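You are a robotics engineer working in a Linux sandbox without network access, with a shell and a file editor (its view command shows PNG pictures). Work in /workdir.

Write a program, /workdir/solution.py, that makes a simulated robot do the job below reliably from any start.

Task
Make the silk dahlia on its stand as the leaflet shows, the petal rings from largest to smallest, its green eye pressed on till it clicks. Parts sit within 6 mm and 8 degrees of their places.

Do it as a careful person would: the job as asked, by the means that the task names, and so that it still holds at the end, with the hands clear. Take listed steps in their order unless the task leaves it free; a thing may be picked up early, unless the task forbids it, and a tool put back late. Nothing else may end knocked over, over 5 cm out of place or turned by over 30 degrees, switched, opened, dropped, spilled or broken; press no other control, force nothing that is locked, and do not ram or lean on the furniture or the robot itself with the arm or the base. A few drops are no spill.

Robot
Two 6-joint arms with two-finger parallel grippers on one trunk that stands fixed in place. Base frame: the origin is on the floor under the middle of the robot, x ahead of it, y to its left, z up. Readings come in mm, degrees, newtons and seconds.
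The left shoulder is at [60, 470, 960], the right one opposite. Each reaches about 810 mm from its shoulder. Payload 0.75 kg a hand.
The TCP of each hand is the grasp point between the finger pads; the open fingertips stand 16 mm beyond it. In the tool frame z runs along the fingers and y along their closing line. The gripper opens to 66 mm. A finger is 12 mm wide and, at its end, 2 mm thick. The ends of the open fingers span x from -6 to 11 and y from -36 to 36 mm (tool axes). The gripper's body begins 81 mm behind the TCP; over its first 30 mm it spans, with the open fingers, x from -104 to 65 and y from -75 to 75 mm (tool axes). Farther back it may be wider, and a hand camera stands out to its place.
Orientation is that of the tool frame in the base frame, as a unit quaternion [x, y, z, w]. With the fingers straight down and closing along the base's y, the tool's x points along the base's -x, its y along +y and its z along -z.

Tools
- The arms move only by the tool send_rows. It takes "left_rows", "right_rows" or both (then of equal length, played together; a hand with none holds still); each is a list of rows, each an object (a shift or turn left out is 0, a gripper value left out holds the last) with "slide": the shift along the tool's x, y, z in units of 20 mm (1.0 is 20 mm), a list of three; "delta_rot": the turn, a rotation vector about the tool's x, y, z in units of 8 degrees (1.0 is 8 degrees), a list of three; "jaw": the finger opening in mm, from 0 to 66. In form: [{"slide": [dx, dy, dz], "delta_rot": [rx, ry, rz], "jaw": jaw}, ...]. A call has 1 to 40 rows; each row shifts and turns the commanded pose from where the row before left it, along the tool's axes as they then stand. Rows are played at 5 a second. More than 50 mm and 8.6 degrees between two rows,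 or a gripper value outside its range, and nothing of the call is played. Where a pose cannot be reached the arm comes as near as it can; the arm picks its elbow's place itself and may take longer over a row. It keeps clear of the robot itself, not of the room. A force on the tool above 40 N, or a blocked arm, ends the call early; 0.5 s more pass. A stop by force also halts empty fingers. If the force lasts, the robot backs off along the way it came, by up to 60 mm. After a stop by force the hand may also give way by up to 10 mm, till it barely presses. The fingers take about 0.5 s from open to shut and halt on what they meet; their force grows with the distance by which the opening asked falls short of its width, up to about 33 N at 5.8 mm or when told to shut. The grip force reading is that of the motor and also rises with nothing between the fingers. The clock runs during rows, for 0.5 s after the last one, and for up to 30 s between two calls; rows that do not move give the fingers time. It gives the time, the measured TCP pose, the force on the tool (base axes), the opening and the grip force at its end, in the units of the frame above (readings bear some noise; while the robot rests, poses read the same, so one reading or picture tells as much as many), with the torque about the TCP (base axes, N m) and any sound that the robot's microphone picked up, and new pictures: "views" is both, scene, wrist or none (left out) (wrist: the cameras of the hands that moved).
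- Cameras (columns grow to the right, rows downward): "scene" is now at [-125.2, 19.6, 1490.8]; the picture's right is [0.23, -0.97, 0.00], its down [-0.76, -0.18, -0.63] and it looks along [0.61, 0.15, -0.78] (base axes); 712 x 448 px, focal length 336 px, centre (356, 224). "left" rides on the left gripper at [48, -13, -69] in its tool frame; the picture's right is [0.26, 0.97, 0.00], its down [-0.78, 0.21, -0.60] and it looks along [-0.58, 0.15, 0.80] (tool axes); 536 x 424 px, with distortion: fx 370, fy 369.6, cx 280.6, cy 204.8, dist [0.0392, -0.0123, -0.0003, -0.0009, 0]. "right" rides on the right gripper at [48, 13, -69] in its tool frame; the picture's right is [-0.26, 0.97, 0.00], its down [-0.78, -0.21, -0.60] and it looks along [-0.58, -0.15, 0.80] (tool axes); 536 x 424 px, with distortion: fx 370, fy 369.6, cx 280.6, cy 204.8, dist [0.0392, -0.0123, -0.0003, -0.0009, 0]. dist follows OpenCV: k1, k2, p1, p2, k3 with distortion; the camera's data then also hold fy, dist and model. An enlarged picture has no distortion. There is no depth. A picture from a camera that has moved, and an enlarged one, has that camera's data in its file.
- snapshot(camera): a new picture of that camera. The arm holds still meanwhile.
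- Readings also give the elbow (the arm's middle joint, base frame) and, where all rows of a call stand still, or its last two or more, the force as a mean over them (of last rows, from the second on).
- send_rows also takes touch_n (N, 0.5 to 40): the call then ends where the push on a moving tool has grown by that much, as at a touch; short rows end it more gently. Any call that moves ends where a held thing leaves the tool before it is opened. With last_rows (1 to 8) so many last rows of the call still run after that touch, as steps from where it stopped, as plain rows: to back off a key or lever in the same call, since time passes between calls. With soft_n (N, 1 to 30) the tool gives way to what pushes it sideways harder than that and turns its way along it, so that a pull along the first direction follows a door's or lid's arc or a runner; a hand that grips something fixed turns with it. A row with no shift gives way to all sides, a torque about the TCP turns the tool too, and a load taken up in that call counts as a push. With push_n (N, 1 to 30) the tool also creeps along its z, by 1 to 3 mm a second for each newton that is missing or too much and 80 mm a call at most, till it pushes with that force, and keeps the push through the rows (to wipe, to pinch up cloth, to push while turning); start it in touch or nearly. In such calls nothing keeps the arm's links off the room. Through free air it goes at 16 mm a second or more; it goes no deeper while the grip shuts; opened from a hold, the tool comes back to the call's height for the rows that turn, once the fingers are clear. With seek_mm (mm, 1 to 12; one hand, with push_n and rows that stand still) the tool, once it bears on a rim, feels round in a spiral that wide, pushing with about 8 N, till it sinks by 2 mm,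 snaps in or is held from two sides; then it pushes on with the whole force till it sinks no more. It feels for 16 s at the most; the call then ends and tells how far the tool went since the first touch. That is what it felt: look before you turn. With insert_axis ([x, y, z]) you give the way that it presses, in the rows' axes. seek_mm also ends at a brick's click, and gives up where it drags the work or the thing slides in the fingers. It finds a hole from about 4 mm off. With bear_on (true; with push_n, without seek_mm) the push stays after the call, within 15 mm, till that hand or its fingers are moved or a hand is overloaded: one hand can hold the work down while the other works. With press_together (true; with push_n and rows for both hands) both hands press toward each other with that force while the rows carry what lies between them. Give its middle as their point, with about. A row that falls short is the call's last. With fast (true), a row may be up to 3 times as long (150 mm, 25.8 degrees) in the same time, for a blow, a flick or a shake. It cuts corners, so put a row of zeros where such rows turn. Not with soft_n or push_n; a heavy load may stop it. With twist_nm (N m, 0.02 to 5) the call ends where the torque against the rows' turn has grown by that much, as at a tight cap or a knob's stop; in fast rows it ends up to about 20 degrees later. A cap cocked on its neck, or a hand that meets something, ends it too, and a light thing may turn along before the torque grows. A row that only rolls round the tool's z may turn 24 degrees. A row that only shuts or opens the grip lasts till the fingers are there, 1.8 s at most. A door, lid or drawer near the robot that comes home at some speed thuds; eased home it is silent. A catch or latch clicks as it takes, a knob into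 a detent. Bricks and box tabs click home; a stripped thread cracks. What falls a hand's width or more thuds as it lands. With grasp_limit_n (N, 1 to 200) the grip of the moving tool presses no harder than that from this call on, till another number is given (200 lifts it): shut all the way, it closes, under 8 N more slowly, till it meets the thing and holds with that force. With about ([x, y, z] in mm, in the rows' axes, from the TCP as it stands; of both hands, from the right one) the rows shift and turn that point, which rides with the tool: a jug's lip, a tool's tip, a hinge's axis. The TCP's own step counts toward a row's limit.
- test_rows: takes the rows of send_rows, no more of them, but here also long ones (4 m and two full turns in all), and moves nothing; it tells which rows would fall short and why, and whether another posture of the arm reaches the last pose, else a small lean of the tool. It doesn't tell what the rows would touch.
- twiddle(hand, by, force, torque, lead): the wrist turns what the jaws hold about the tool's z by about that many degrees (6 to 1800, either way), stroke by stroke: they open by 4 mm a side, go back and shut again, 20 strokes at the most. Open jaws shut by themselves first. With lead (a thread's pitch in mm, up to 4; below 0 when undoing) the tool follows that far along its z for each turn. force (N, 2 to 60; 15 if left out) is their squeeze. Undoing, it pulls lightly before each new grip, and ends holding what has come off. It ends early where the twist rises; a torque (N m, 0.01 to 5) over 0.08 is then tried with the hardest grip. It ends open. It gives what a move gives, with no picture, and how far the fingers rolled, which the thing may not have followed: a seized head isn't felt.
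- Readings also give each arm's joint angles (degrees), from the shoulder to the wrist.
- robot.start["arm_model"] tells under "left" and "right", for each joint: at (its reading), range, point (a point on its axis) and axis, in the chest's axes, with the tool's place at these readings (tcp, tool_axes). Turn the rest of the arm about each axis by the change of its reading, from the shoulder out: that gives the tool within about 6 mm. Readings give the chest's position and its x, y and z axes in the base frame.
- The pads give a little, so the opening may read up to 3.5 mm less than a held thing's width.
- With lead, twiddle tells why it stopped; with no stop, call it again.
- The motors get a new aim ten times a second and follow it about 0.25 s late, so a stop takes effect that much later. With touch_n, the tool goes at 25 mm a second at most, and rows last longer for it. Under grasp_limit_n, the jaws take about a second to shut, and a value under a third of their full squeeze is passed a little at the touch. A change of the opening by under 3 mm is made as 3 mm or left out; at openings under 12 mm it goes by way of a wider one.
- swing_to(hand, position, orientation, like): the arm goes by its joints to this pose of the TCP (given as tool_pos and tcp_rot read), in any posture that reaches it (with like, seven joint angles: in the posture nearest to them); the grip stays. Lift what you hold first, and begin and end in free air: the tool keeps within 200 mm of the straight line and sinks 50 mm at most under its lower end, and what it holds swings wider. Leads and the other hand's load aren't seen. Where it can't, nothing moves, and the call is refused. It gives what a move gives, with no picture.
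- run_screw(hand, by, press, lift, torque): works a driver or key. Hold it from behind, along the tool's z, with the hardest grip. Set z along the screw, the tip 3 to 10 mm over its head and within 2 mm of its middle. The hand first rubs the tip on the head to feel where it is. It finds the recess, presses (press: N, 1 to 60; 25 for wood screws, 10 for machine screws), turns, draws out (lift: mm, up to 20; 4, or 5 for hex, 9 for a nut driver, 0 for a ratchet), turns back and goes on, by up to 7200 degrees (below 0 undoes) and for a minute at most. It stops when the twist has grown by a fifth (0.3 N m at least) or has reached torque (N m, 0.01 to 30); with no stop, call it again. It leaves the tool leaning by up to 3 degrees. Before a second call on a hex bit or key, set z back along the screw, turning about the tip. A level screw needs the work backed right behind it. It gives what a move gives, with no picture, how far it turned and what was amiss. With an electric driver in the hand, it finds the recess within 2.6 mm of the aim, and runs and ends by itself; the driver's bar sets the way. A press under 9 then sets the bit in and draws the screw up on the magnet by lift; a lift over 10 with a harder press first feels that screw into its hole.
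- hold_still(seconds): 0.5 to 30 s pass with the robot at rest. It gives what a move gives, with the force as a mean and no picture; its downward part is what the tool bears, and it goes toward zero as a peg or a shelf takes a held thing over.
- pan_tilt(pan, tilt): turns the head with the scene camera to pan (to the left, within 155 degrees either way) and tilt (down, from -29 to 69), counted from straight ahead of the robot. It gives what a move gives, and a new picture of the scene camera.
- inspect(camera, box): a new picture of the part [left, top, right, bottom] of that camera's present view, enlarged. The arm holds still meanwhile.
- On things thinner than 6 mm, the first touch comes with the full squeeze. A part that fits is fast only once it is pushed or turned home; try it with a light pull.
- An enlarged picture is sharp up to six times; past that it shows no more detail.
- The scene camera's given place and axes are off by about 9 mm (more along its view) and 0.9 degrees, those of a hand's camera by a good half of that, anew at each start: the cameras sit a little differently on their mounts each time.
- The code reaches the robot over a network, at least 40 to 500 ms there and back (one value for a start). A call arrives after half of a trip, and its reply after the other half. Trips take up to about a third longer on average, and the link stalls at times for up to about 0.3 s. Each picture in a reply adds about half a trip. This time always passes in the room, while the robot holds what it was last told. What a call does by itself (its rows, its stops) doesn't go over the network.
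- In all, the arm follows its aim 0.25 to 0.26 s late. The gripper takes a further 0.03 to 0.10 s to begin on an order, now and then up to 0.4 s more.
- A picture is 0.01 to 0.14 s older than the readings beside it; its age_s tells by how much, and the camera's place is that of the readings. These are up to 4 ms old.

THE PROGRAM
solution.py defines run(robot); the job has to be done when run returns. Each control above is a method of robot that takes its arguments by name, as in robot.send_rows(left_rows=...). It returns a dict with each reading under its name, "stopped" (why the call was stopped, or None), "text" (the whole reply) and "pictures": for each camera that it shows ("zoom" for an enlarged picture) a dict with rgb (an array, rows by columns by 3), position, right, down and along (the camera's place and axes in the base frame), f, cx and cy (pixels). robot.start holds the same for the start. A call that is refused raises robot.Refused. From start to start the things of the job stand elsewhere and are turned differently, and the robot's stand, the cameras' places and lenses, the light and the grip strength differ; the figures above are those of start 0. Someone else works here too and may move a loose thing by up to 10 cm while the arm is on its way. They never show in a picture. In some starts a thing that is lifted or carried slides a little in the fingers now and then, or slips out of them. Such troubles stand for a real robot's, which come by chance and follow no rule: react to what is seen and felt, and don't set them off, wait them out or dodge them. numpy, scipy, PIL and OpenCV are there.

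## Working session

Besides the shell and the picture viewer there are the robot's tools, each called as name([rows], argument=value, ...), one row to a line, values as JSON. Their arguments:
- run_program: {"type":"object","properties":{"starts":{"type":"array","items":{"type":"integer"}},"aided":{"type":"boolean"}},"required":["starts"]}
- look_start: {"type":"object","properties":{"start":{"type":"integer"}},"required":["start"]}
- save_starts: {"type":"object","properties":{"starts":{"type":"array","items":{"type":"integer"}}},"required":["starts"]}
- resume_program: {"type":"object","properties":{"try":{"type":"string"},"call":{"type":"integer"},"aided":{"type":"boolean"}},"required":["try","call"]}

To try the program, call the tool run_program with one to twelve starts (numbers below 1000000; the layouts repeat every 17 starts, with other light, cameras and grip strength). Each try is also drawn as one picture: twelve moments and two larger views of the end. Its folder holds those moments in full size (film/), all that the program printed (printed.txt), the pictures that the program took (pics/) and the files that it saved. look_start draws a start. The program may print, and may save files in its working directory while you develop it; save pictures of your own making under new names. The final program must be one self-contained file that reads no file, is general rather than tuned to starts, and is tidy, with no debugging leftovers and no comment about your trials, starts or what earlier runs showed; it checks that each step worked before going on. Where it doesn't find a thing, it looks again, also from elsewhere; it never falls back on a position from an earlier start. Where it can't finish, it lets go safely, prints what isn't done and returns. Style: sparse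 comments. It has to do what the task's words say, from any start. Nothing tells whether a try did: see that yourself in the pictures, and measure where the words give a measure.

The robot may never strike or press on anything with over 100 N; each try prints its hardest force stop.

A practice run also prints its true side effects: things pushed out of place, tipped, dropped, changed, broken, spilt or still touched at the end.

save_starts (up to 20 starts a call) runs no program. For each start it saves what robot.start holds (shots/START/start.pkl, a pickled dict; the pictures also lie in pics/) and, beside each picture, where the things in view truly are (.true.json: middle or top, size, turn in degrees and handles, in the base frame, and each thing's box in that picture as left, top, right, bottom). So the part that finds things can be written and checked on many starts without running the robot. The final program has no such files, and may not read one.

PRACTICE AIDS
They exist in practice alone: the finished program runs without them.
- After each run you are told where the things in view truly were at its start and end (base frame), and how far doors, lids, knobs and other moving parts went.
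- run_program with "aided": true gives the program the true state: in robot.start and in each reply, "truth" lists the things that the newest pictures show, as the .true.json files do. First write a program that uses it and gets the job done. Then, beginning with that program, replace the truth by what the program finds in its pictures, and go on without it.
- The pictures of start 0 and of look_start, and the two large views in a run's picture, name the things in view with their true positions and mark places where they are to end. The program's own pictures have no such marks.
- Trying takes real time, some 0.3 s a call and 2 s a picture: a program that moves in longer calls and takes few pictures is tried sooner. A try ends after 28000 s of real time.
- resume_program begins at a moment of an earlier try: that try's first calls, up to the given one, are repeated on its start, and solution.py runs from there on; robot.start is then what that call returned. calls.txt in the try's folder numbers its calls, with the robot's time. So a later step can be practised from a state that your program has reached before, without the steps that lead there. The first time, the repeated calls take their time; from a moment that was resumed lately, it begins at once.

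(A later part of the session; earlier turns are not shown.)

```bash
cd /workdir && cat src/g_job.py
```

```text
TRIES = 6


class Part:
    """A loose part. Depths count down from the top of its hub; `outside` is the depth of a grip round the whole of it."""

    def __init__(self, name, colour, size, length, face=6.4, rim=0, lean=60, outside=None):
        self.name, self.colour, self.size, self.length, self.face, self.rim = name, colour, size, length, face, rim
        self.leans = np.arange(lean, -1, -3)
        self.outside = outside is not None
        self.depth = outside if self.outside else 4.6 if length < 10 else 6
        self.width = size if self.outside else 13
        self.jaw = min(size + 12, 66) if self.outside else 22
        self.place, self.leaves, self.tried, self.ruled_out = None, np.zeros(3), [], []

    def grip_point(self, hand):
        return hand.tip - ([0, 0, 2] if self.outside else [3.6, 0, 0])


def leaflet_parts():
    return [Part("first leaf collar", "leaf", 124, 18, face=5.9, lean=50),
            Part("second leaf collar", "leaf", 124, 18, face=5.9, lean=50),
            Part("calyx", "green", 48, 12, lean=50),
            Part("124 mm ring", "pink", 124, 9, rim=3, lean=44),
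            Part("110 mm ring", "pink", 110, 9, rim=11, lean=44),
            Part("96 mm ring", "pink", 96, 9, rim=15, lean=39),
            Part("82 mm ring", "pink", 82, 9, rim=17, lean=33),
            Part("62 mm ring", "pink", 62, 9, rim=19, outside=-11),
            Part("48 mm ring", "cream", 48, 9, rim=15, outside=-8),
            Part("stamen crown", "yellow", 30, 9, face=8.55, rim=5, outside=-4),
            Part("eye", "lime", 16, 14, outside=4.8)]


class Job:
    def __init__(self, robot):
        self.robot = robot
        self.hands = [Hand(robot, name) for name in HANDS]
        self.stem, self.parts = Part("stem", "green", 13, STEM_LENGTH), leaflet_parts()
        self.eye = self.parts[-1]
        self.loose = [self.stem, *self.parts]
        self.head = self.table = self.stand = self.block = self.tip = self.leaves = None
        self.walls, self.tries = [], 0

    def other(self, hand):
        return self.hands[hand is self.hands[0]]

    def seat(self, part):
        """How far below the stem's tip the top of a part belongs."""
        return KNOB - sum(below.length for below in self.parts[:self.parts.index(part) + 1])

    def flower(self):
        """The stand and what is on it as posts: x, y, radius, top."""
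        posts = [] if self.stand is None else [(*self.stand[:2], 52, self.stand[2])]
        if self.tip is not None:
            posts.append((*self.tip[:2], 6, self.tip[2] + 5))
            posts += [(*self.tip[:2], part.size / 2 + 2, self.tip[2] - self.seat(part) + part.rim)
                      for part in self.parts if part not in self.loose]
        return posts

    def holder(self):
        """The block that the stem comes in, as posts."""
        posts = [] if self.block is None else [(*self.block[:2], 26, self.block[2])]
        return posts if self.stem.place is None else [*posts, (*self.stem.place[:2], 8, self.stem.place[2])]

    def posts(self):
        return self.walls + self.flower() + self.holder()

    def take_stock(self, table, parts):
        """Give these parts their places, where the map shows them."""
        table.open &= ~table.covered(self.walls)
        if self.stand is None:
            self.stand = table.stand(np.r_[np.mean(AREA, 1), STAND_TOP], 700)
        table.open &= ~table.covered([(x, y, radius + 5, top + 5) for x, y, radius, top in self.flower()])
        if self.stem in parts:
            self.stem.place = table.stem()
            if self.stem.place is not None:
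                self.block = self.stem.place - UP * 146
        known = [(*part.place[:2], part.size / 3, part.place[2]) for part in self.parts if part.place is not None]
        table.open &= ~table.covered(known)
        for part, places in table.find([part for part in parts if part is not self.stem], self.holder()).items():
            places = [place for place in places if all(other.place is None or other.colour not in ("leaf", "green")
                                                       or norm(other.place - place) > 20 for other in self.parts)]
            part.place = min(places, key=lambda place: sum(norm(place - out) < 20 for out in part.ruled_out), default=None)

    def survey(self):
        """Find the things on the table with the head's camera."""
        self.robot.tag = 'survey'
        table = self.table = Table(self.head.tiles())
        self.robot.snapshot(camera='scene'); self.robot.tag = None
        self.walls = table.leaflet() or self.walls
        if self.stand is not None and table.stand(self.stand, 8) is None:
            stand = table.stand(self.stand, 150)
            if stand is not None:
                note('NOTE stand moved', self.stand, stand)
                self.stand, self.tip = stand, None if self.tip is None else self.tip + stand - self.stand
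        old = [part.place for part in self.loose]
        for part in self.loose:
            part.place = None
        self.take_stock(table, [part for part in self.loose if all(hand.load is not part for hand in self.hands)])
        for part, o in zip(self.loose, old):
            if part.place is None or o is not None and norm(o - part.place) > 25: note('SURVEY', part.name, o, part.place)

    def search(self, found):
        """Look over the table with the hands' cameras till something is found."""
        for x, y in ((600, 90), (380, 130), (560, 400), (380, 400)):
            for hand in self.hands:
                if found():
                    return
                spot = np.array([x, y * hand.side, TABLE])
                note('NOTE search', spot)
                try:
                    self.face(hand, spot, 340, 35)
                except Trouble:
                    continue
                missing = [part for part in self.loose if part.place is None and all(h.load is not part for h in self.hands)]
                self.take_stock(Table([hand.look(spot, 400)]), missing)

    def need(self, part):
        self.search(lambda: part.place is not None)
        if part.place is None:
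            raise Trouble(f"the {part.name} is not to be seen")
        return min(self.hands, key=lambda hand: norm(part.place - hand.shoulder))

    def go(self, hand, q, **options):
        other = self.other(hand)
        if norm(other.q - PARK) > 8:
            other.follow(route(other, PARK, self.posts() + shadow(hand, hand.q), other.load_balls()))
        hand.follow(route(hand, q, self.posts(), hand.load_balls()), **options)

    def rate(self, hand, spots, point, R):
        """The cost of bringing a point of the tool to each of the spots, for many tool axes."""
        rated = [rate_poses(hand, spot - R @ point, R, self.posts()) for spot in spots]
        rolls = np.array([q[:, 5] for q, _ in rated])
        return np.max([cost for _, cost in rated], 0) + np.ptp(rolls, 0) / 20 + np.abs(rolls[0]) / 150

    def stance(self, hand, spots, point, R, extra=0.0):
        cost = self.rate(hand, spots, point, R) + extra
        if np.isinf(cost.min()):
            raise Trouble(f"a place is out of the {hand.hand} hand's reach")
        return R[np.argmin(cost)]

    def face(self, hand, target, distance, lean=23, axis=UP):
        """Bring the hand's camera before the target; at a lean of 23 it looks along the axis."""
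        point = hand.before_camera(distance)
        R, leans = leanings(axis, np.arange(-12, 64, 5))
        extra = np.abs(leans - lean) / 4 + norm(hand.ik(target - R @ point, R) - hand.q) / 100
        R = self.stance(hand, [target], point, R, extra)
        self.go(hand, hand.ik(target - R @ point, R), jaw=None if hand.load else 60, rest=2)

    def sight(self, camera, what, guess, spread, axis=UP):
        """Find a feature of the stem or the stand, first in a wide picture if need be."""
        shape, detail, radius, fits = FEATURES[what]
        if spread > 10:
            guess = find_shape(camera.look(guess, spread + radius), guess, [axis], shape, detail, spread, fits)[0]
        view = camera.look(guess, radius + 3)
        point, _, share = find_shape(view, guess, [axis], shape, detail, min(spread, 10), fits)
        if share < 0.8: note('   sight', what, point, 'share %.2f' % share)
        if share < 0.55:
            raise Trouble(f"the {what} is not where it was expected")
        return view, point

    def measure(self, hand, what, guess, spread, distance=140):
        """A feature's place from two views."""
        rays = []
        for lean in (48, 20):
            self.face(hand, guess, distance, lean)
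            view, guess = self.sight(hand, what, guess, spread)
            rays.append((view.eye, guess - view.eye))
            spread = 6
        return crossing(rays)[0] if angle(rays[0][1], rays[1][1]) > 12 else guess

    def calibrate(self, hand):
        """Learn the arm's and its camera's errors by looking at one hub from many postures."""
        hand.forget()
        near = sorted((part for part in self.parts[2:9] if part.place is not None),
                      key=lambda part: abs(norm(part.place[:2] - hand.shoulder[:2]) - 470))
        if not near:
            raise Trouble("no petal ring is to be seen")
        part = near[self.tries % min(len(near), 3)]
        spot, biases, misses = part.place, [], 0
        for q in viewing_poses(hand, spot, self.posts(), 11):
            self.go(hand, q, jaw=60, rest=3)
            poses, mark = self.hub(hand, part, spot, UP, 35, 45)
            biases.append(hand.view.bias)
            misses = 0 if mark > 0.6 else misses + 1
            if misses == 3:
                break
            if not misses:
                spot, scatter = hand.fit_errors(poses[0][0])
        note('calibrated', hand.hand, part.name, len(hand.sightings), hand.zero, 'scatter %.2f' % scatter if hand.sightings else '')
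        if len(hand.sightings) < 8 or scatter > 1.0:
            raise Trouble(f"the {part.name} did not serve to calibrate the {hand.hand} arm")
        hand.bias = np.median(biases, 0)
        self.go(hand, PARK + [0, 0, 0, 0, -15, 0])
        hand.find_fingertips()

    def align(self):
        """Both arms see the stand's hole; their distances to it tell what their waists are off by."""
        self.search(lambda: self.stand is not None)
        if self.stand is None:
            raise Trouble("the stand is not to be seen")
        seen = [self.measure(hand, "stand's hole", self.stand, 40) for hand in self.hands]
        ways = np.array([np.cross(UP, point - hand.shoulder)[:2] for point, hand in zip(seen, self.hands)])
        turns = np.degrees(np.linalg.solve((ways * [[1], [-1]]).T, (seen[1] - seen[0])[:2]))
        note('waists', turns, seen[0][2], seen[1][2])
        if np.abs(turns).max() > 4.5 or max(abs(point[2] - STAND_TOP) for point in seen) > 12:
            raise Trouble("the arms disagree about the stand")
        for hand, by, point in zip(self.hands, turns, seen):
            hand.correct(hand.zero + [by, 0, 0, 0, 0, 0], UP * (STAND_TOP - point[2]))
        self.go(self.hands[1], PARK)
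        hole = np.r_[seen[1][:2] + ways[1] * np.radians(turns[1]), STAND_TOP]
        self.head.correct(self.stand, hole)
        self.stand = hole
        self.survey()

    def watch(self, hand, target):
        """Point a hand's camera at the place where the other hand works, from another side than the head's."""
        point, busy = hand.before_camera(230), self.other(hand)
        posts = self.posts() + shadow(busy, busy.q)
        R = leanings(UP, range(50, 81, 5))[0]
        q, cost = rate_poses(hand, target - R @ point, R, posts)
        cost = cost + np.abs(angle(across(R @ (point - hand.seat[0]), UP), across(target - self.head.whole.eye, UP)) - 90) / 8
        if np.isinf(cost.min()):
            raise Trouble("the stand can't be watched")
        hand.follow(route(hand, q[np.argmin(cost)], posts), jaw=60, rest=2)

    def take_stem(self, hand):
        tip = self.stem.place
        self.face(hand, tip, 150, 44)
        view, knob = self.sight(hand, "stem's knob", tip - UP * KNOB, 28)
        knob = view.on_plane(view.project(knob), tip - UP * KNOB)
        view, tip = self.sight(hand, "stem's tip", knob + UP * KNOB, 9)
        way = unit(knob - view.eye)
        along = (tip - view.eye) @ way
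        axis = unit(tip - view.eye - way * (along + np.sqrt(KNOB ** 2 - norm(view.eye + way * along - tip) ** 2)))
        self.block, self.stem.place = tip - axis * 146, tip - UP * 50
        point, grip = hand.tip - [0, 0, 3], tip - axis * 22
        R = self.stance(hand, [grip, grip + UP * 60], point, leanings(axis, [44])[0])
        self.go(hand, hand.ik(grip + axis * 45 - R @ point, R), jaw=60, rest=2)
        view, tip = self.sight(hand, "stem's tip", tip, 6, axis)
        grip = view.on_plane(view.project(tip), grip + axis * 22) - axis * 22
        hand.move(grip + axis * 16 - R @ point, R, 10, jaw=24)
        hand.lower(grip, point, [10, 6, 3, 1, 0, 0], -axis)
        note('stem', 'tilt %.1f' % angle(axis, UP), hand.at(point) - grip)
        hand.grip(0, grasp_limit_n=200)
        hand.load, self.stem.place = self.stem, None
        hand.held = hand.R.T @ (grip + axis * 22 - hand.p), unit(hand.R.T @ axis * [1, 0, 1])
        self.stem_in_hand(hand)
        hand.move(hand.p + axis * 55, step=8, rest=2)

    def stem_in_hand(self, hand):
        tip, axis = hand.held
        if not 2 < hand.width < 7:
            raise Trouble("the stem is not in the fingers")
        tip = hand.R.T @ (self.sight(hand, "stem's tip", hand.at(tip), 9, hand.R @ axis)[1] - hand.p)
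        note('stem in hand', tip, hand.width)
        hand.held = tip, axis
        return tip - axis * STEM_LENGTH

    def plant_stem(self, hand):
        """The fingers hide the stem's foot from their own camera, so the other hand and the head watch it."""
        other, axis = self.other(hand), hand.held[1]
        end = self.stem_in_hand(hand)
        R = self.stance(hand, [self.stand + UP * 25, self.stand - UP * 35], end, leanings(UP, [lean_of(axis)])[0])
        R = turn_onto(R @ axis, UP) @ R
        self.go(hand, hand.ik(self.stand + UP * 25 - R @ end, R), rest=2)
        end = self.stem_in_hand(hand)
        self.watch(other, self.stand)
        view, hole = self.sight(other, "stand's hole", self.stand, 12)
        holes = view.on_plane(view.project(hole), self.stand), self.stand
        for height in (12, 6):
            spot, sides, offsets = hand.at(end) + UP * 12 - self.stand, [], []
            for camera, hole in zip((other, self.head), holes):
                rod, side = find_rod(camera.look(hole + spot, 22), hole + spot)
                sides.append(side[:2])
                offsets.append(side @ (rod - hole - spot))
            note('foot', np.linalg.solve(sides, offsets), 'angle %.0f' % angle(*sides))
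            end = end + hand.R.T @ np.r_[np.linalg.solve(sides, offsets), 0]
            hand.held = hand.held[0], unit(hand.held[0] - end)
            if height > 10:
                R = turn_onto(hand.R @ hand.held[1], UP) @ hand.R
< truncated lines 284-353 >
...e 0)
            ways.sort(key=lambda way: min(angle(way, pose[1]) for pose in poses) + norm(way - heading(hand.q[0] + 180)) * 10)
        part.ruled_out.append(part.place)
        raise Trouble(f"the {part.name} is not where it was seen")

    def over_stem(self, part):
        return [self.tip + UP * (part.length - part.depth + height) for height in (40, -12)]

    def placing_costs(self, hand, part):
        R, leans = leanings(UP, part.leans)
        return R, self.rate(hand, self.over_stem(part), part.grip_point(hand), R) + np.abs(leans - 40) / 8

    def sight_tip(self, hand):
        view, tip = self.sight(hand, "stem's tip", self.tip, 9)
        self.tip = view.on_plane(view.project(tip), self.tip)

    def find_tip(self, hand, part):
        """Measure the stem's tip from the posture in which the part is to go on."""
        R, costs = self.placing_costs(hand, part)
        R = R[np.argmin(costs)]
        self.go(hand, hand.ik(self.over_stem(part)[0] - R @ part.grip_point(hand), R), jaw=60, rest=2)
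        self.sight_tip(hand)

    def askew(self, leaves):
        """The cost of leaves that don't point like those on the stem, as the leaflet has them."""
        return 0.0 if self.leaves is None else (90 - np.abs(angle(leaves, self.leaves) - 90)) / 3

    def choose_grasp(self, hand, part, grip, axis, way):
        """Tool axes from which the part can be both taken and put on; the eye may first be taken just to turn it over."""
        point, R = part.grip_point(hand), leanings(axis, part.leans)[0]
        placing, costs = self.placing_costs(hand, part)
        costs = costs.reshape(len(part.leans), 1, -1)
        if part.colour == "leaf":
            part.leaves = find_leaves(hand.look(grip, 55), grip + axis * part.depth, axis)
            held = (part.leaves @ R).reshape(len(part.leans), -1, 3)
            costs = costs + self.askew(np.einsum("lpij,lgj->lgpi", placing.reshape(len(held), -1, 3, 3), held))
        costs = np.broadcast_to(costs.min(2), (len(costs), len(R) // len(costs))).ravel()
        if part is self.eye:
            turning = leanings(axis, [-138, -135, -100, -90, 90, 100, 135, 138])[0]
            R, costs = np.vstack([R, turning]), np.r_[costs, np.full(len(turning), 60)]
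        near = [(*other.place[:2], min(other.size / 2, 50), other.place[2] + other.rim)
                for other in self.loose if other is not part and other.place is not None]
        fingers = grip + np.einsum("nij,kj->nki", R, finger_cloud(part.jaw) + hand.tip - point)
        gap = np.minimum(gap_to(fingers, self.posts() + near), fingers[..., 2] - TABLE + 9).min(1)
        costs = costs + (np.maximum(12 - gap, 0) / 3) ** 2
        for closing in part.tried:
            costs = costs + 8 * np.abs(R[:, :, 1] @ closing) ** 8
        R = self.stance(hand, [grip, grip - way * 40], point, R, costs)
        part.tried.append(R[:, 1])
        return R

    def pick(self, hand, part):
        top, axis = self.locate(hand, part)
        depth = part.depth if axis[2] > -0.5 else part.length - part.depth
        way = -UP if part is self.eye else -axis
        point, grip = part.grip_point(hand), top - axis * depth
        R = self.choose_grasp(hand, part, grip, axis, way)
        clear = part.rim + part.depth + 7 if part.outside else part.depth + 5
        self.go(hand, hand.ik(grip - way * (clear + 35) - R @ point, R), jaw=part.jaw)
        hand.move(grip - way * (clear + 10) - R @ point, R, 8, rest=2)
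        poses, mark = self.hub(hand, part, top, axis, 6, 14)
        if mark < 0.4:
            raise Trouble(f"the {part.name} has moved")
        grip = poses[0][0] - (poses[0][1] if part is self.eye else axis) * depth
        hand.lower(grip, point, [clear + 4, clear + 1], way)
        hand.hover(grip, point, clear, 0.9, way)
        free = hand.lower(grip, point, np.linspace(clear, 0, int(clear / 3.5) + 2)[1:], way, 0.7)
        for _ in range(4):
            if free and ((grip - hand.at(point)) @ way > 0.7 or hand.aside(grip, point, way) > 1.2):
                free = hand.lower(grip, point, [0], way, 0.7)
        note('at', hand.R.T @ (hand.at(point) - grip), 'up %.1f' % ((grip - hand.at(point)) @ way), hand.force, free, 'tilt %.0f' % angle(axis, UP), 'lean %.0f' % angle(-R[:, 2], axis))
        if (grip - hand.at(point)) @ way > 3:
            raise Trouble(f"the fingers don't get at the {part.name}")
        hand.unload()
        hand.grip(0, grasp_limit_n=200 if part is self.eye else 10 if part.outside else 15)
        hand.load, hand.held = part, (hand.R.T @ (grip + axis * depth - hand.p), hand.R.T @ axis)
        part.place, part.leaves = None, part.leaves @ hand.R
        self.in_hand(hand)
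        hand.move(hand.p + unit(UP - way) * 28, step=8, rest=2)
        self.in_hand(hand)

    def in_hand(self, hand):
        """Measure how the part sits in the fingers; gives the lower end of its bore, and its axis."""
        part, (top, axis) = hand.load, hand.held
        if hand.width < 0.6 * part.width:
            raise Trouble(f"the {part.name} is not in the fingers")
        poses, mark = self.hub(hand, part, hand.at(top), hand.R @ axis, 6, 28)
        if mark < 0.4:
            poses, mark = self.hub(hand, part, hand.at(top), hand.R @ axis, 16, 28 if part is self.eye else 56)
        if mark < 0.4:
            raise Trouble(f"the {part.name} sits badly in the fingers")
        seen, seen_axis = min(poses, key=lambda pose: angle(pose[1], hand.R @ axis))
        sight, square = unit(seen - hand.view.eye) @ hand.R, part is self.eye or not part.outside
        held = (seen - hand.p) @ hand.R, likely_axis(seen_axis @ hand.R, sight, axis, 0.015 if part is self.eye else 0.006, square)
        if part is self.eye:
            held = held[0] + 5 * (held[1] - seen_axis @ hand.R), held[1]
        note('in hand', held[0], 'moved %.1f turned %.1f' % (norm(held[0] - top), angle(held[1], axis)), 'lean %.1f side %.1f' % (lean_of(held[1]), np.degrees(held[1][1])), 'seen %.1f %.1f' % (lean_of(seen_axis @ hand.R), np.degrees((seen_axis @ hand.R)[1])), 'mark %.2f' % mark, hand.width)
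        hand.held = held
        return held[0] - held[1] * part.length, held[1]

    def bring_over(self, hand, part):
        """Carry the held part to just above the stem's tip; gives the lower end of its bore."""
        for _ in range(3):
            top, axis = hand.held
            end = top - axis * part.length
            R = leanings(UP, [lean_of(axis)])[0]
            R = R @ turn_onto(axis, R[0].T @ UP)
            extra = self.askew(R @ part.leaves) if part.colour == "leaf" else 0.0
            R = self.stance(hand, [self.tip + UP * 40, self.tip - UP * 12], end, R, extra)
            self.go(hand, hand.ik(self.tip + UP * 40 - R @ end, R), rest=2)
            end, now = self.in_hand(hand)
            if angle(now, axis) < 8:
                R = turn_onto(R @ now, UP) @ R
                hand.move(self.tip + UP * 22 - R @ end, R, 6)
                hand.lower(self.tip, end, [15, 10, 7, 5])
                end, now = self.in_hand(hand)
                if angle(hand.R @ now, UP) < 6:
                    hand.hover(self.tip, end, 3.5, 0.5)
                    return end
        raise Trouble(f"the {part.name} doesn't keep still in the fingers")

    def sink(self, hand, end, depth):
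        """Go down over the tip; False if the part lands on it."""
        note('hover', hand.at(end) - self.tip)
        for _ in range(9):
            height = (hand.at(end) - self.tip)[2]
            if height < -depth or not hand.lower(self.tip, end, [height - 2.5], within=0.9 if height > 1 else 5):
                break
        return (hand.at(end) - self.tip)[2] < -depth

    def slide_on(self, hand, part, end):
        """Lower the part along the stem, and let it go once the tip shows through it."""
        if not self.sink(hand, end, 3):
            return False
        deep = part.length + 4 if part.outside else min(45, self.seat(part) + part.length - 8)
        hand.lower(self.tip, end, np.linspace(-5, -deep, int(deep / 7) + 2)[1:])
        share = find_shape(hand.look(self.tip, 9), self.tip, [UP], tip_lines, 0.14, 6, is_green)[2]
        note('down', hand.at(end) - self.tip, hand.force, 'share %.2f' % share)
        return share > 0.55 and (hand.at(end) - self.tip)[2] < -part.length - 1

    def press_on(self, hand, part, end):
        """Push the eye home in the grip: let go before the click, it would spring off."""
        self.sink(hand, end, 1.5)
        for _ in range(25):
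            if hand.heard_click or hand.force[2] > 26:
                break
            height = (hand.at(end) - self.tip)[2]
            hand.creep(self.tip + UP * (height - 3), end, within=0.8 if height < -2.5 else 5)
        note('pressed', hand.at(end) - self.tip, hand.force)
        return hand.heard_click

    def is_on(self, part):
        """Whether the part's top shows on the stem at the height where it belongs."""
        def hub_lines(view, top, axis):
            return np.vstack([circle_lines(top, axis, radius, 96) for radius in (3, part.face)])

        axis = unit(self.tip - self.stand + UP * 17)
        top = self.tip - axis * (-4 if part is self.eye else self.seat(part))
        for hand in sorted(self.hands, key=lambda hand: norm(hand.p - top)) * 2:
            self.face(hand, top, 170, 55)
            if part is self.eye:
                poses, share = self.eye_pose(hand, top, UP, 6, 14)
                seen = poses[0][0]
            else:
                seen, _, share = find_shape(hand.look(top, 18), top, [UP], hub_lines, 0.4, 12, tilt=1)
            seen, miss = crossing([(hand.view.eye, seen - hand.view.eye), (top, axis)])
            note('top', part.name, 'dz %.1f miss %.1f share %.2f' % (seen[2] - top[2], miss, share))
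            if share > 0.42 and miss < 2 and -part.length / 2 < seen[2] - top[2] < 7:
                if part is self.parts[0]:
                    self.leaves = find_leaves(hand.look(top, 55), top, UP)
                return True
            self.face(hand, self.tip, 130)
            self.sight_tip(hand)
        return False

    def put_on(self, part):
        if not (part.place is None and part.tried and self.is_on(part)):
            self.thread(self.need(part), part)
            if not self.is_on(part):
                raise Trouble(f"the {part.name} is not seen in its place")
        self.loose.remove(part)

    def thread(self, hand, part):
        self.find_tip(hand, part)
        self.pick(hand, part)
        if not -20 < lean_of(hand.held[1]) < 70:
            raise Trouble(f"the {part.name} has to be taken anew")
        for _ in range(4):
            end = self.bring_over(hand, part)
            hand.heard_click = False
            if (self.press_on if part is self.eye else self.slide_on)(hand, part, end):
                break
            note('MISS', hand.at(end) - self.tip, hand.force)
            hand.look(hand.at(hand.held[0]), 12)
            hand.move(hand.p + UP * (self.tip[2] + 25 - hand.at(end)[2]), step=8)
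            self.face(self.other(hand), self.tip, 130)
            self.sight_tip(self.other(hand))
        else:
            raise Trouble(f"the {part.name} doesn't go on the stem")
        hand.release(max(hand.width, part.width) + 6)
        hand.move(hand.p + UP * (self.tip[2] + 30 - hand.at(end)[2]), step=12)

    def set_down(self, hand):
        """Put what a hand holds on a free spot of the table, as near upright as can be; the stem is laid flat."""
        part, (top, axis) = hand.load, hand.held
        middle = top - axis * part.length / 2
        spot = self.table.free_spot(hand.shoulder, max(part.size, part.length) / 2)
        R = leanings(UP, np.arange(-80, 81, 2))[0][::3]
        tilts = angle(R @ axis, UP)
        rim = np.vstack([circle(top + axis * part.rim, axis, part.size / 2), circle(top - axis * part.length, axis, 8)])
        heights = -((rim - middle) @ R[:, 2].T).min(0)
        spots = spot + UP * heights[:, None]
        outward = (R @ axis) @ unit(across(spot - hand.shoulder, UP))
        R = self.stance(hand, [spots, spots + UP * 40], middle, R, np.abs(tilts - 90 * (part is self.stem)) / 2 + 30 * np.maximum(outward + 0.2, 0))
        spot = spot - UP * ((rim - middle) @ R[2]).min()
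        note('set down', part.name, spot, 'tilt %.0f' % angle(R @ axis, UP))
        self.go(hand, hand.ik(spot + UP * 45 - R @ middle, R))
        hand.move(spot + UP * 15 - R @ middle, R, 8)
        hand.lower(spot, middle, [10, 6, 3, 1, 0, -1, -2])
        hand.release(min(hand.width + 14, 66))

    def back_off(self, hand):
        """Go straight up, over the stem's tip if that is near."""
        fingers = hand.at(hand.tip)
        near = self.tip is not None and norm((fingers - self.tip)[:2]) < 70
        hand.rise(np.clip(self.tip[2] + 40 - fingers[2], 35, 90) if near else 35)

    def recover(self):
        for hand in self.hands:
            hand.grip(None)
            if hand.load and hand.width < 2:
                hand.load = None
            if not hand.load:
                hand.grip(max(hand.width, 22))
            self.back_off(hand)
            if hand.load and hand.load is not self.stem:
                self.set_down(hand)
                self.back_off(hand)
        self.go(min(self.hands, key=lambda hand: hand.p[2]), PARK)
        self.survey()

    def attempt(self, step, *args):
        print('==', step.__name__, [getattr(a, 'name', None) or a.hand for a in args])
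        for self.tries in range(TRIES):
            try:
                if self.tries:
                    self.recover()
                return step(*args)
            except (Trouble, self.robot.Refused) as trouble:
                reason = trouble
                note('TROUBLE', trouble)
        raise Trouble(reason)

    def work(self):
        for hand in self.hands:
            hand.swing(PARK)
        self.head = Head(self.robot)
        self.survey()
        for hand in self.hands:
            self.attempt(self.calibrate, hand)
        self.attempt(self.align)
        self.attempt(self.set_stem)
        for part in self.parts:
            self.attempt(self.put_on, part)

    def leave(self):
        """Put down whatever is still held, and take the hands away."""
        for hand in sorted(self.hands, key=lambda hand: hand.load is None):
            try:
                if hand.load:
                    self.back_off(hand)
                    self.set_down(hand)
                self.back_off(hand)
                hand.follow(route(hand, PARK, self.posts(), hand.load_balls()))
            except (Trouble, self.robot.Refused) as trouble:
                print(f"The {hand.hand} hand could not be put away: {trouble}")


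def run(robot):
    job = Job(robot)
    try:
        job.work()
    except (Trouble, robot.Refused) as trouble:
        print(f"Stopped, as {trouble}. Not in place: {', '.join(part.name for part in job.loose)}.")
    finally:
        job.leave()
```

run_program(starts=[18,20,22,23,25,30], aided=true)

```text
start 18: the program ran to its end; ended at 309 s after 228 calls; force stops 0; side effects: none; picture: runs/040_start18/film.png
truly, at the start (base frame, mm): flower stand middle [397.0, -22.0, 760.0], turned 150.0 degrees; dahlia stem middle [570.0, -413.0, 837.0], turned -90.0 degrees; dahlia leaf collar middle [532.0, -295.0, 757.0], turned -90.0 degrees; dahlia leaf collar middle [599.0, -295.0, 757.0], turned -90.0 degrees; dahlia calyx middle [464.0, -254.0, 754.0], turned -90.0 degrees; petal ring middle [564.0, 324.0, 754.0], turned -108.0 degrees; petal ring middle [366.0, 146.0, 758.0], turned -164.0 degrees; petal ring middle [299.0, 351.0, 757.0], turned -160.0 degrees; petal ring middle [561.0, 175.0, 761.0], turned -135.0 degrees; petal ring middle [349.0, -265.0, 762.0], turned 27.0 degrees; petal ring middle [418.0, -447.0, 760.0], turned 105.0 degrees; stamen crown middle [523.0, -434.0, 755.0], turned 156.0 degrees; flower eye middle [593.0, -478.0, 747.0], turned -56.0 degrees; dahlia trimmings board middle [483.0, -334.0, 757.0], turned -90.0 degrees; dahlia parts board middle [452.0, 232.0, 747.0], turned -93.0 degrees
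truly, at the end (base frame, mm): flower stand middle [397.0, -22.0, 760.0], turned 150.0 degrees; dahlia stem middle [572.0, -419.0, 837.0], turned -90.0 degrees; dahlia leaf collar middle [532.0, -295.0, 757.0], turned -90.0 degrees; dahlia leaf collar middle [599.0, -295.0, 757.0], turned -90.0 degrees; dahlia calyx middle [464.0, -254.0, 754.0], turned -90.0 degrees; petal ring middle [564.0, 324.0, 754.0], turned -108.0 degrees; petal ring middle [366.0, 146.0, 758.0], turned -164.0 degrees; petal ring middle [299.0, 351.0, 757.0], turned -160.0 degrees; petal ring middle [561.0, 175.0, 761.0], turned -135.0 degrees; petal ring middle [349.0, -265.0, 762.0], turned 27.0 degrees; petal ring middle [418.0, -447.0, 760.0], turned 105.0 degrees; stamen crown middle [523.0, -434.0, 755.0], turned 156.0 degrees; flower eye middle [593.0, -478.0, 747.0], turned -56.0 degrees; dahlia trimmings board middle [483.0, -334.0, 757.0], turned -90.0 degrees
Stopped, as the stem's tip is not where it was expected. Not in place: stem, first leaf collar, second leaf collar, calyx, 124 mm ring, 110 mm ring, 96 mm ring, 82 mm ring, 62 mm ring, 48 mm ring, stamen crown, eye.

start 20: the program ran to its end; ended at 466 s after 278 calls; force stops 0; side effects: none; picture: runs/040_start20/film.png
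truly, at the start (base frame, mm): flower stand middle [493.0, 19.0, 760.0], turned -158.0 degrees; dahlia stem middle [552.0, -358.0, 837.0], turned -90.0 degrees; dahlia leaf collar middle [331.0, -362.0, 757.0], turned -92.0 degrees; dahlia leaf collar middle [609.0, -172.0, 757.0], turned 76.0 degrees; dahlia calyx middle [495.0, -223.0, 754.0], turned -100.0 degrees; petal ring middle [528.0, 413.0, 753.0], turned 37.0 degrees; petal ring middle [399.0, 179.0, 758.0], turned 96.0 degrees; petal ring middle [328.0, 416.0, 759.0], turned 157.0 degrees; petal ring middle [550.0, 214.0, 761.0], turned -90.0 degrees; petal ring middle [317.0, -190.0, 762.0], turned -174.0 degrees; petal ring middle [626.0, -331.0, 754.0], turned -90.0 degrees; stamen crown middle [555.0, -305.0, 755.0], turned 24.0 degrees; flower eye middle [477.0, -354.0, 755.0], turned -81.0 degrees; dahlia parts board middle [465.0, 290.0, 747.0], turned -90.0 degrees; dahlia trimmings board middle [465.0, -280.0, 757.0], turned -90.0 degrees
truly, at the end (base frame, mm): flower stand middle [493.0, 19.0, 760.0], turned -158.0 degrees; dahlia stem middle [524.0, -518.0, 745.0], turned 17.0 degrees; dahlia leaf collar middle [331.0, -362.0, 757.0], turned -92.0 degrees; dahlia leaf collar middle [609.0, -172.0, 757.0], turned 76.0 degrees; dahlia calyx middle [495.0, -223.0, 754.0], turned -100.0 degrees; petal ring middle [528.0, 413.0, 753.0], turned 37.0 degrees; petal ring middle [399.0, 179.0, 758.0], turned 96.0 degrees; petal ring middle [328.0, 416.0, 759.0], turned 157.0 degrees; petal ring middle [550.0, 214.0, 761.0], turned -90.0 degrees; petal ring middle [317.0, -190.0, 762.0], turned -174.0 degrees; petal ring middle [626.0, -331.0, 754.0], turned -90.0 degrees; stamen crown middle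 [555.0, -305.0, 755.0], turned 24.0 degrees; flower eye middle [477.0, -354.0, 755.0], turned -81.0 degrees; dahlia parts board middle [465.0, 290.0, 747.0], turned -90.0 degrees; dahlia trimmings board middle [465.0, -280.0, 757.0], turned -90.0 degrees
Stopped, as the stem's foot is not to be seen. Not in place: stem, first leaf collar, second leaf collar, calyx, 124 mm ring, 110 mm ring, 96 mm ring, 82 mm ring, 62 mm ring, 48 mm ring, stamen crown, eye.

start 22: the program ran to its end; ended at 1120 s after 710 calls; force stops 0; side effects: none; picture: runs/040_start22/film.png
truly, at the start (base frame, mm): flower stand middle [405.0, -38.0, 760.0], turned -141.0 degrees; dahlia stem middle [558.0, -400.0, 837.0], turned -89.0 degrees; dahlia leaf collar middle [516.0, -283.0, 757.0], turned -89.0 degrees; dahlia leaf collar middle [583.0, -281.0, 757.0], turned -89.0 degrees; dahlia calyx middle [447.0, -244.0, 754.0], turned -89.0 degrees; petal ring middle [580.0, 367.0, 754.0], turned 178.0 degrees; petal ring middle [378.0, 138.0, 758.0], turned 118.0 degrees; petal ring middle [408.0, 365.0, 760.0], turned 174.0 degrees; petal ring middle [559.0, 180.0, 761.0], turned -61.0 degrees; petal ring middle [305.0, -257.0, 756.0], turned 18.0 degrees; petal ring middle [366.0, -424.0, 760.0], turned -12.0 degrees; stamen crown middle [465.0, -462.0, 747.0], turned -39.0 degrees; flower eye middle [514.0, -370.0, 755.0], turned 52.0 degrees; dahlia trimmings board middle [469.0, -324.0, 757.0], turned -89.0 degrees; dahlia parts board middle [448.0, 256.0, 747.0], turned -88.0 degrees; dahlia leaflet middle [756.0, -17.0, 873.0], turned -88.0 degrees
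truly, at the end (base frame, mm): flower stand middle [405.0, -38.0, 760.0], turned -141.0 degrees; dahlia leaf collar middle [403.0, -39.0, 811.0], turned -132.0 degrees; dahlia leaf collar middle [403.0, -38.0, 829.0], turned 54.0 degrees; petal ring middle [403.0, -39.0, 856.0], turned -135.0 degrees; petal ring middle [402.0, -39.0, 869.0], turned -79.0 degrees; petal ring middle [402.0, -39.0, 881.0], turned 12.0 degrees; petal ring middle [402.0, -39.0, 891.0], turned 30.0 degrees; petal ring middle [402.0, -39.0, 900.0], turned -68.0 degrees; petal ring middle [401.0, -40.0, 907.0], turned -89.0 degrees; stamen crown middle [401.0, -40.0, 911.0], turned -89.0 degrees; flower eye middle [401.0, -40.0, 922.0], turned -95.0 degrees; dahlia trimmings board middle [469.0, -324.0, 757.0], turned -89.0 degrees; dahlia parts board middle [448.0, 256.0, 747.0], turned -88.0 degrees

start 23: the program ran to its end; ended at 1284 s after 804 calls; force stops 0; side effects: none; picture: runs/040_start23/film.png
truly, at the start (base frame, mm): flower stand middle [440.0, -38.0, 760.0], turned -58.0 degrees; dahlia stem middle [552.0, -358.0, 837.0], turned -90.0 degrees; dahlia leaf collar middle [513.0, -240.0, 757.0], turned -90.0 degrees; dahlia leaf collar middle [594.0, -199.0, 757.0], turned -117.0 degrees; dahlia calyx middle [445.0, -200.0, 754.0], turned -90.0 degrees; petal ring middle [625.0, 350.0, 748.0], turned 108.0 degrees; petal ring middle [327.0, 261.0, 758.0], turned 83.0 degrees; petal ring middle [446.0, 400.0, 760.0], turned 42.0 degrees; petal ring middle [447.0, 242.0, 761.0], turned 71.0 degrees; petal ring middle [312.0, -147.0, 755.0], turned 174.0 degrees; petal ring middle [627.0, -315.0, 754.0], turned -18.0 degrees; stamen crown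 middle [591.0, -390.0, 755.0], turned 95.0 degrees; flower eye middle [452.0, -376.0, 755.0], turned 25.0 degrees; dahlia trimmings board middle [465.0, -280.0, 757.0], turned -90.0 degrees; dahlia parts board middle [450.0, 331.0, 747.0], turned -94.0 degrees
truly, at the end (base frame, mm): flower stand middle [440.0, -38.0, 760.0], turned -58.0 degrees; dahlia stem middle [589.0, 7.0, 806.0], turned 66.0 degrees; dahlia leaf collar middle [585.0, 11.0, 807.0], turned 164.0 degrees; dahlia leaf collar middle [573.0, 22.0, 814.0], turned -16.0 degrees; dahlia calyx middle [596.0, 1.0, 802.0], turned 8.0 degrees; petal ring middle [605.0, -7.0, 797.0], turned -177.0 degrees; petal ring middle [613.0, -15.0, 792.0], turned -2.0 degrees; petal ring middle [621.0, -22.0, 787.0], turned 41.0 degrees; petal ring middle [629.0, -28.0, 783.0], turned 43.0 degrees; dahlia parts board middle [450.0, 331.0, 747.0], turned -94.0 degrees
Stopped, as the stem's tip is not where it was expected. Not in place: eye.

start 25: the program ran to its end; ended at 1378 s after 746 calls; force stops 0; side effects: none; picture: runs/040_start25/film.png
truly, at the start (base frame, mm): flower stand middle [469.0, -54.0, 760.0], turned -163.0 degrees; dahlia stem middle [552.0, -358.0, 837.0], turned -90.0 degrees; dahlia leaf collar middle [513.0, -240.0, 757.0], turned -90.0 degrees; dahlia leaf collar middle [613.0, -176.0, 757.0], turned 92.0 degrees; dahlia calyx middle [441.0, -162.0, 754.0], turned 95.0 degrees; petal ring middle [591.0, 420.0, 754.0], turned -49.0 degrees; petal ring middle [424.0, 172.0, 756.0], turned 95.0 degrees; petal ring middle [330.0, 310.0, 760.0], turned 22.0 degrees; petal ring middle [594.0, 183.0, 761.0], turned 129.0 degrees; petal ring middle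 [355.0, -181.0, 762.0], turned 101.0 degrees; petal ring middle [459.0, -412.0, 754.0], turned 140.0 degrees; stamen crown middle [621.0, -350.0, 752.0], turned 120.0 degrees; dahlia trimmings board middle [465.0, -280.0, 757.0], turned -90.0 degrees; dahlia parts board middle [474.0, 300.0, 747.0], turned -89.0 degrees
truly, at the end (base frame, mm): flower stand middle [469.0, -54.0, 760.0], turned -163.0 degrees; dahlia leaf collar middle [469.0, -55.0, 811.0], turned 75.0 degrees; petal ring middle [469.0, -56.0, 856.0], turned 174.0 degrees; petal ring middle [468.0, -56.0, 869.0], turned 163.0 degrees; petal ring middle [468.0, -56.0, 881.0], turned 170.0 degrees; petal ring middle [468.0, -57.0, 891.0], turned 81.0 degrees; petal ring middle [468.0, -57.0, 900.0], turned -69.0 degrees; petal ring middle [468.0, -57.0, 907.0], turned 15.0 degrees; stamen crown middle [468.0, -57.0, 911.0], turned 107.0 degrees; flower eye middle [468.0, -57.0, 921.0], turned 9.0 degrees; dahlia parts board middle [474.0, 300.0, 747.0], turned -89.0 degrees

start 30: the program ran to its end; ended at 350 s after 208 calls; force stops 0; side effects: none; picture: runs/040_start30/film.png
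truly, at the start (base frame, mm): flower stand middle [378.0, 20.0, 760.0], turned -20.0 degrees; dahlia stem middle [502.0, -308.0, 837.0], turned -90.0 degrees; dahlia leaf collar middle [463.0, -190.0, 757.0], turned -90.0 degrees; dahlia leaf collar middle [579.0, -160.0, 751.0], turned 91.0 degrees; dahlia calyx middle [255.0, -353.0, 749.0], turned -8.0 degrees; petal ring middle [530.0, 423.0, 754.0], turned 68.0 degrees; petal ring middle [381.0, 241.0, 758.0], turned -79.0 degrees; petal ring middle [363.0, 373.0, 760.0], turned 116.0 degrees; petal ring middle [516.0, 252.0, 761.0], turned -79.0 degrees; petal ring middle [295.0, -112.0, 762.0], turned 135.0 degrees; petal ring middle [296.0, -227.0, 760.0], turned 45.0 degrees; stamen crown middle [536.0, -264.0, 755.0], turned 96.0 degrees; flower eye middle [310.0, -297.0, 755.0], turned 57.0 degrees; dahlia parts board middle [419.0, 311.0, 747.0], turned -79.0 degrees; dahlia trimmings board middle [415.0, -230.0, 757.0], turned -90.0 degrees; dahlia leaflet middle [739.0, 70.0, 873.0], turned -85.0 degrees
truly, at the end (base frame, mm): flower stand middle [378.0, 20.0, 760.0], turned -20.0 degrees; dahlia stem middle [502.0, -308.0, 837.0], turned -90.0 degrees; dahlia leaf collar middle [463.0, -190.0, 757.0], turned -90.0 degrees; dahlia leaf collar middle [579.0, -160.0, 751.0], turned 91.0 degrees; dahlia calyx middle [255.0, -353.0, 749.0], turned -8.0 degrees; petal ring middle [530.0, 423.0, 754.0], turned 68.0 degrees; petal ring middle [381.0, 241.0, 758.0], turned -79.0 degrees; petal ring middle [363.0, 373.0, 760.0], turned 116.0 degrees; petal ring middle [516.0, 252.0, 761.0], turned -79.0 degrees; petal ring middle [295.0, -112.0, 762.0], turned 135.0 degrees; petal ring middle [296.0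, -227.0, 760.0], turned 45.0 degrees; stamen crown middle [536.0, -264.0, 755.0], turned 96.0 degrees; flower eye middle [310.0, -297.0, 755.0], turned 57.0 degrees; dahlia parts board middle [419.0, 311.0, 747.0], turned -79.0 degrees
Stopped, as the stem's knob is not where it was expected. Not in place: stem, first leaf collar, second leaf collar, calyx, 124 mm ring, 110 mm ring, 96 mm ring, 82 mm ring, 62 mm ring, 48 mm ring, stamen crown, eye.
```

```bash
cd /workdir && sed -n 280,358p src/g_job.py; cat src/e_hand.py
```

```text
            end = end + hand.R.T @ np.r_[np.linalg.solve(sides, offsets), 0]
            hand.held = hand.held[0], unit(hand.held[0] - end)
            if height > 10:
                R = turn_onto(hand.R @ hand.held[1], UP) @ hand.R
                hand.move(self.stand + UP * height - R @ end, R, 6)
            hand.lower(self.stand, end, [height] * 2)
        hand.hover(self.stand, end, 2.5, 0.7)
        hand.lower(self.stand, end, [1, -3, -7, -12, -18, -24, -30], within=0.9)
        note('planted', hand.at(end) - self.stand, hand.force)
        if (hand.at(end) - self.stand)[2] > -24:
            hand.move(hand.p + UP * 40)
            raise Trouble("the stem doesn't go into the stand")
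        hand.release(60)
        self.tip = self.stand + UP * TIP_HEIGHT
        hand.move(hand.p + UP * 45)

    def set_stem(self):
        hand = max(self.hands, key=lambda hand: hand.load is self.stem)
        if self.tip is None:
            if hand.load is None:
                hand = self.need(self.stem)
                self.take_stem(hand)
            self.plant_stem(hand)
        other = self.other(hand)
        tip = self.measure(hand, "stem's tip", self.tip, 10, 130)
        note('tip', tip - self.stand)
        if abs(tip[2] - self.stand[2] - TIP_HEIGHT) > 4:
            raise Trouble("the stem is not down in the stand")
        other.correct(other.zero, tip - self.measure(other, "stem's tip", tip, 9, 130))
        self.tip = tip
        self.loose.remove(self.stem)

    def hub(self, hand, part, spot, axis, spread, tilt):
        """Two poses (top, axis) of a part that one picture leaves open, and a mark up to 1."""
        if part is self.eye:
            return self.eye_pose(hand, spot, axis, spread, tilt)
        if spread > 6:
            poses, _ = find_bore(hand.look(spot, spread + 8), spot, axis, 3.0, part.face, spread, tilt)
            spot, axis, tilt = *poses[0], 14
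        return find_bore(hand.look(spot, 10), spot, axis, 3.0, part.face, 6, tilt)

    def eye_pose(self, hand, top, axis, spread, tilt):
        middle = top - 7 * axis
        if spread > 6:
            middle = find_eye(hand.look(middle, spread + 10), middle, [axis], spread, 20)[0]
        view = hand.look(middle, 15)
        axes = axes_round(axis, 14) if tilt < 30 else [UP, *circle(0, UP, 1, 12)]
        middle, axis, share = find_eye(view, middle, axes, 6, 10)
        if tilt >= 30 and abs(axis[2]) > 0.7:
            up = axis * np.sign(axis[2])
            axis = -up if find_bore(view, middle + 7 * up, up, 2.7, 7.4, 5, 14)[1] > 0.6 else up
            middle, axis, share = find_eye(view, middle, [axis], 4, 10)
        return [(middle + 7 * axis, axis)] * 2, share

    def locate(self, hand, part):
        """The top and axis of a loose part, from two views that agree."""
        spot, found, ways = part.place, [], [UP, *unit(UP + circle(0, UP, 0.53, 6))]
        while ways:
            try:
                self.face(hand, spot, 150 if found else 180, axis=ways.pop(0))
            except Trouble:
                continue
            poses, mark = self.hub(hand, part, spot, UP, 12 if found else 40, 56)
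            note('   view', poses[0][0] - part.place, 'tilt %.0f %.0f mark %.2f' % (angle(poses[0][1], UP), angle(poses[1][1], UP), mark))
            if mark < 0.5:
                continue
            sight = unit(hand.view.eye - poses[0][0])
            for (top, axis), (earlier, earlier_sight) in sorted(((a, b) for a in poses for b in found),
                                                                key=lambda pair: angle(pair[0][1], pair[1][0][1])):
                if angle(sight, earlier_sight) > 12 and angle(axis, earlier[1]) < 9 and norm(top - earlier[0]) < 6:
                    axis = unit(axis + earlier[1])
                    return top, UP * np.sign(axis[2]) if abs(axis[2]) > 0.997 else axis
            found += [(pose, sight) for pose in poses]
            spot = poses[0][0] - (7 * (poses[0][1] - UP) if part is self.eye else 0)
            ways.sort(key=lambda way: min(angle(way, pose[1]) for pose in poses) + norm(way - heading(hand.q[0] + 180)) * 10)
        part.ruled_out.append(part.place)
        raise Trouble(f"the {part.name} is not where it was seen")

    def over_stem(self, part):


def finger_corners(width, side):
    """One finger, from the middle of the fingertips: its end, and a section 18 mm farther back."""
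    y = width / 2 + 0.05
    corners = [(5, y, 0), (-5, y, 0), (-5, y + 1.6, 0), (5, y + 1.6, 0),
               (7.9, y + 2.05, -18), (-11.9, y + 2.05, -18), (-11.9, y + 10.85, -18), (7.9, y + 10.85, -18)]
    return np.array(corners) * [1, side, 1]


class Hand(Arm):
    """An arm with its camera."""

    def __init__(self, robot, hand):
        super().__init__(robot, hand)
        first = View(robot.start["pictures"][hand])
        self.lens = first.f, first.middle, first.size
        self.mount = np.array([47.8, -12.64 * self.side, -69.45]), Rotation.from_matrix(first.axes @ self.R).as_matrix()
        self.bias = first.eye - self.p - self.R @ self.mount[0]
        self.tip = np.array([3.3, 0.0, 17.5])
        self.load = self.held = self.view = None
        self.forget()

    def forget(self):
        self.seat, self.sightings = self.mount, []
        self.correct(np.zeros(6))

    def release(self, jaw):
        self.unload()
        self.load = None
        self.grip(jaw)

    def before_camera(self, distance):
        """A point that the camera sees just above the fingertips."""
        return self.seat[0] + unit(self.tip - self.seat[0] + [8, 0, 0]) * distance

    def load_balls(self):
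        if self.load is None:
            return NO_LOAD
        top, axis = self.held
        if self.load.name == "stem":
            return np.array([[*(top - axis * depth), 7] for depth in range(0, 179, 22)])
        end = top - axis * self.load.length
        return np.c_[np.vstack([circle(end, axis, self.load.size / 2 * k, 12) for k in (0.05, 0.5, 1)]), np.full(36, 3)]

    def camera(self):
        return Camera(self.p + self.R @ self.seat[0], self.seat[1] @ self.R.T, *self.lens)

    def look(self, points, border=0.0):
        box = self.camera().box(points, border)
        view = View(self.robot.inspect(camera=self.hand, box=box)["pictures"]["zoom"])
        R = Rotation.from_matrix(view.axes.T @ self.mount[1]).as_matrix()
        view.bias = view.eye - R @ self.mount[0] - self.told[0]
        self.locate(view.eye - R @ self.mount[0], R)
        camera = self.camera()
        view.eye, view.axes, self.view = camera.eye, camera.axes, view
        return view

    def fit_errors(self, seen):
        """Add a sighting of a resting point and fit the joints' offsets and the camera's seat; gives its place and scatter."""
        self.sightings.append((self.motors, self.view.axes @ (seen - self.view.eye)))
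        motors, point = (np.array(column) for column in zip(*self.sightings))
        spread = np.array([0.01, 0.5, 0.5, 3, 2, 3, 4, 4, 5, 0.6, 0.6, 0.6, 1])
        ray, far = unit(point), norm(point) / 150

        def places(x):
            p, R = self.fk(motors + x[:6])
            axes = R @ (self.mount[1] @ turn(x[9:12])).T
            seen = p + R @ (self.mount[0] + x[6:9]) + np.einsum("nij,nj->ni", axes, point * (1 + x[12] / 100 * far[:, None]))
            return seen, axes

        def errors(x):
            seen, axes = places(x)
            miss = np.einsum("nji,nj->ni", axes, seen - x[13:])
            return np.r_[across(miss, ray).ravel() / 0.2, np.sum(miss * ray, 1) / (0.5 * far ** 2), x[:13] / spread]

        x = np.r_[np.zeros(13), places(np.zeros(13))[0][0]]
        x = least_squares(errors, least_squares(errors, x).x, loss="soft_l1").x
        self.seat = self.mount[0] + x[6:9], self.mount[1] @ turn(x[9:12])
        self.correct(x[:6])
        return x[13:], 0.2 * np.sort(norm(errors(x)[:3 * len(point)].reshape(-1, 3)))[-2:][0]

    def find_fingertips(self):
        def finger_lines(view, tip, axis):
            return np.vstack([hull_lines(view, finger_corners(view.jaw, side) + tip, 4, 0.7) for side in (-1, 1)])

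        views = []
        for jaw in (60, 16):
            self.send([], jaw, rest=4)
            ends = np.vstack([finger_corners(jaw, side)[:4] for side in (-1, 1)]) + self.tip
            view = self.look(self.p + ends @ self.R.T, 10)
            view.eye, view.axes, view.jaw = self.seat[0], self.seat[1], self.width
            views.append(view)
        self.grip(60)
        tip, _, share = fit_shape(views, finger_lines, self.tip, UP, (20, 12, 6, 3, 2), (3, 0.01))
        print('tip', self.hand, tip, share)
        if share > 0.4 and norm(tip - self.tip) < 5:
            self.tip = tip


def viewing_poses(hand, target, posts, count):
    """Unlike postures from which the hand's camera sees the target."""
    rng = np.random.default_rng(0)
    R = np.array([leaning(UP, heading(rng.uniform(0, 360)), rng.uniform(0, 50)) for _ in range(1500)])
    R = turn(rng.normal(0, 6, (len(R), 3))) @ R
    ray = unit(unit(hand.tip - hand.seat[0]) + rng.uniform(-0.1, 0.1, (len(R), 3)) + [0.12, 0, 0.08])
    p = target - np.einsum("nij,nj->ni", R, hand.seat[0] + ray * rng.uniform(135, 210, (len(R), 1)))
    q, cost = rate_poses(hand, p, R, posts)
    q = q[(cost < 2.5) & (np.einsum("nj,nj->n", R[:, 2], ray) < -0.78)]
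    weighted = q * [3, 2, 1.5, 1.5, 1.5, 0.5]
    chosen = [np.argmin(norm(weighted - np.median(weighted, 0)))]
    while len(chosen) < count:
        chosen.append(np.argmax(norm(weighted[:, None] - weighted[chosen]).min(1)))
    order = [chosen.pop(0)]
    while chosen:
        order.append(chosen.pop(np.argmin(norm(q[chosen] - q[order[-1]]))))
    return q[order]


def finger_cloud(width):
    """Points along both fingers, from the middle of the fingertips."""
    corners = np.array([finger_corners(width, side) for side in (-1, 1)])
    return np.linspace(corners[:, :4], corners[:, :4] + 2.5 * (corners[:, 4:] - corners[:, :4]), 7).reshape(-1, 3)


class Head:
    """The scene camera."""

    def __init__(self, robot):
        self.robot = robot
        self.whole = View(robot.pan_tilt(pan=0, tilt=50)["pictures"]["scene"])
        self.fix = np.eye(3)

    def camera(self):
        return Camera(self.whole.eye, self.whole.axes @ self.fix.T, self.whole.f, self.whole.middle, self.whole.size)

    def zoom(self, box):
        view = View(self.robot.inspect(camera="scene", box=[float(edge) for edge in box])["pictures"]["zoom"])
        view.axes = view.axes @ self.fix.T
        return view

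    def look(self, points, border=0.0):
        return self.zoom(self.camera().box(points, border))

    def tiles(self):
        """Enlarged pictures that cover the table."""
        pixels = self.camera().project(np.array([(x, y, TABLE) for x in AREA[0] for y in AREA[1]]))
        low, high = np.maximum(pixels.min(0), 0), np.minimum(pixels.max(0), self.whole.size)
        half = self.whole.size / 8
        spots = [np.linspace(a + h, b - h, int(np.ceil((b - a) / (1.95 * h)))) for a, b, h in zip(low, high, half)]
        return [self.zoom([x - half[0], y - half[1], x + half[0], y + half[1]]) for x in spots[0] for y in spots[1]]

    def correct(self, seen, true):
        self.fix = turn_onto(seen - self.whole.eye, true - self.whole.eye) @ self.fix
```

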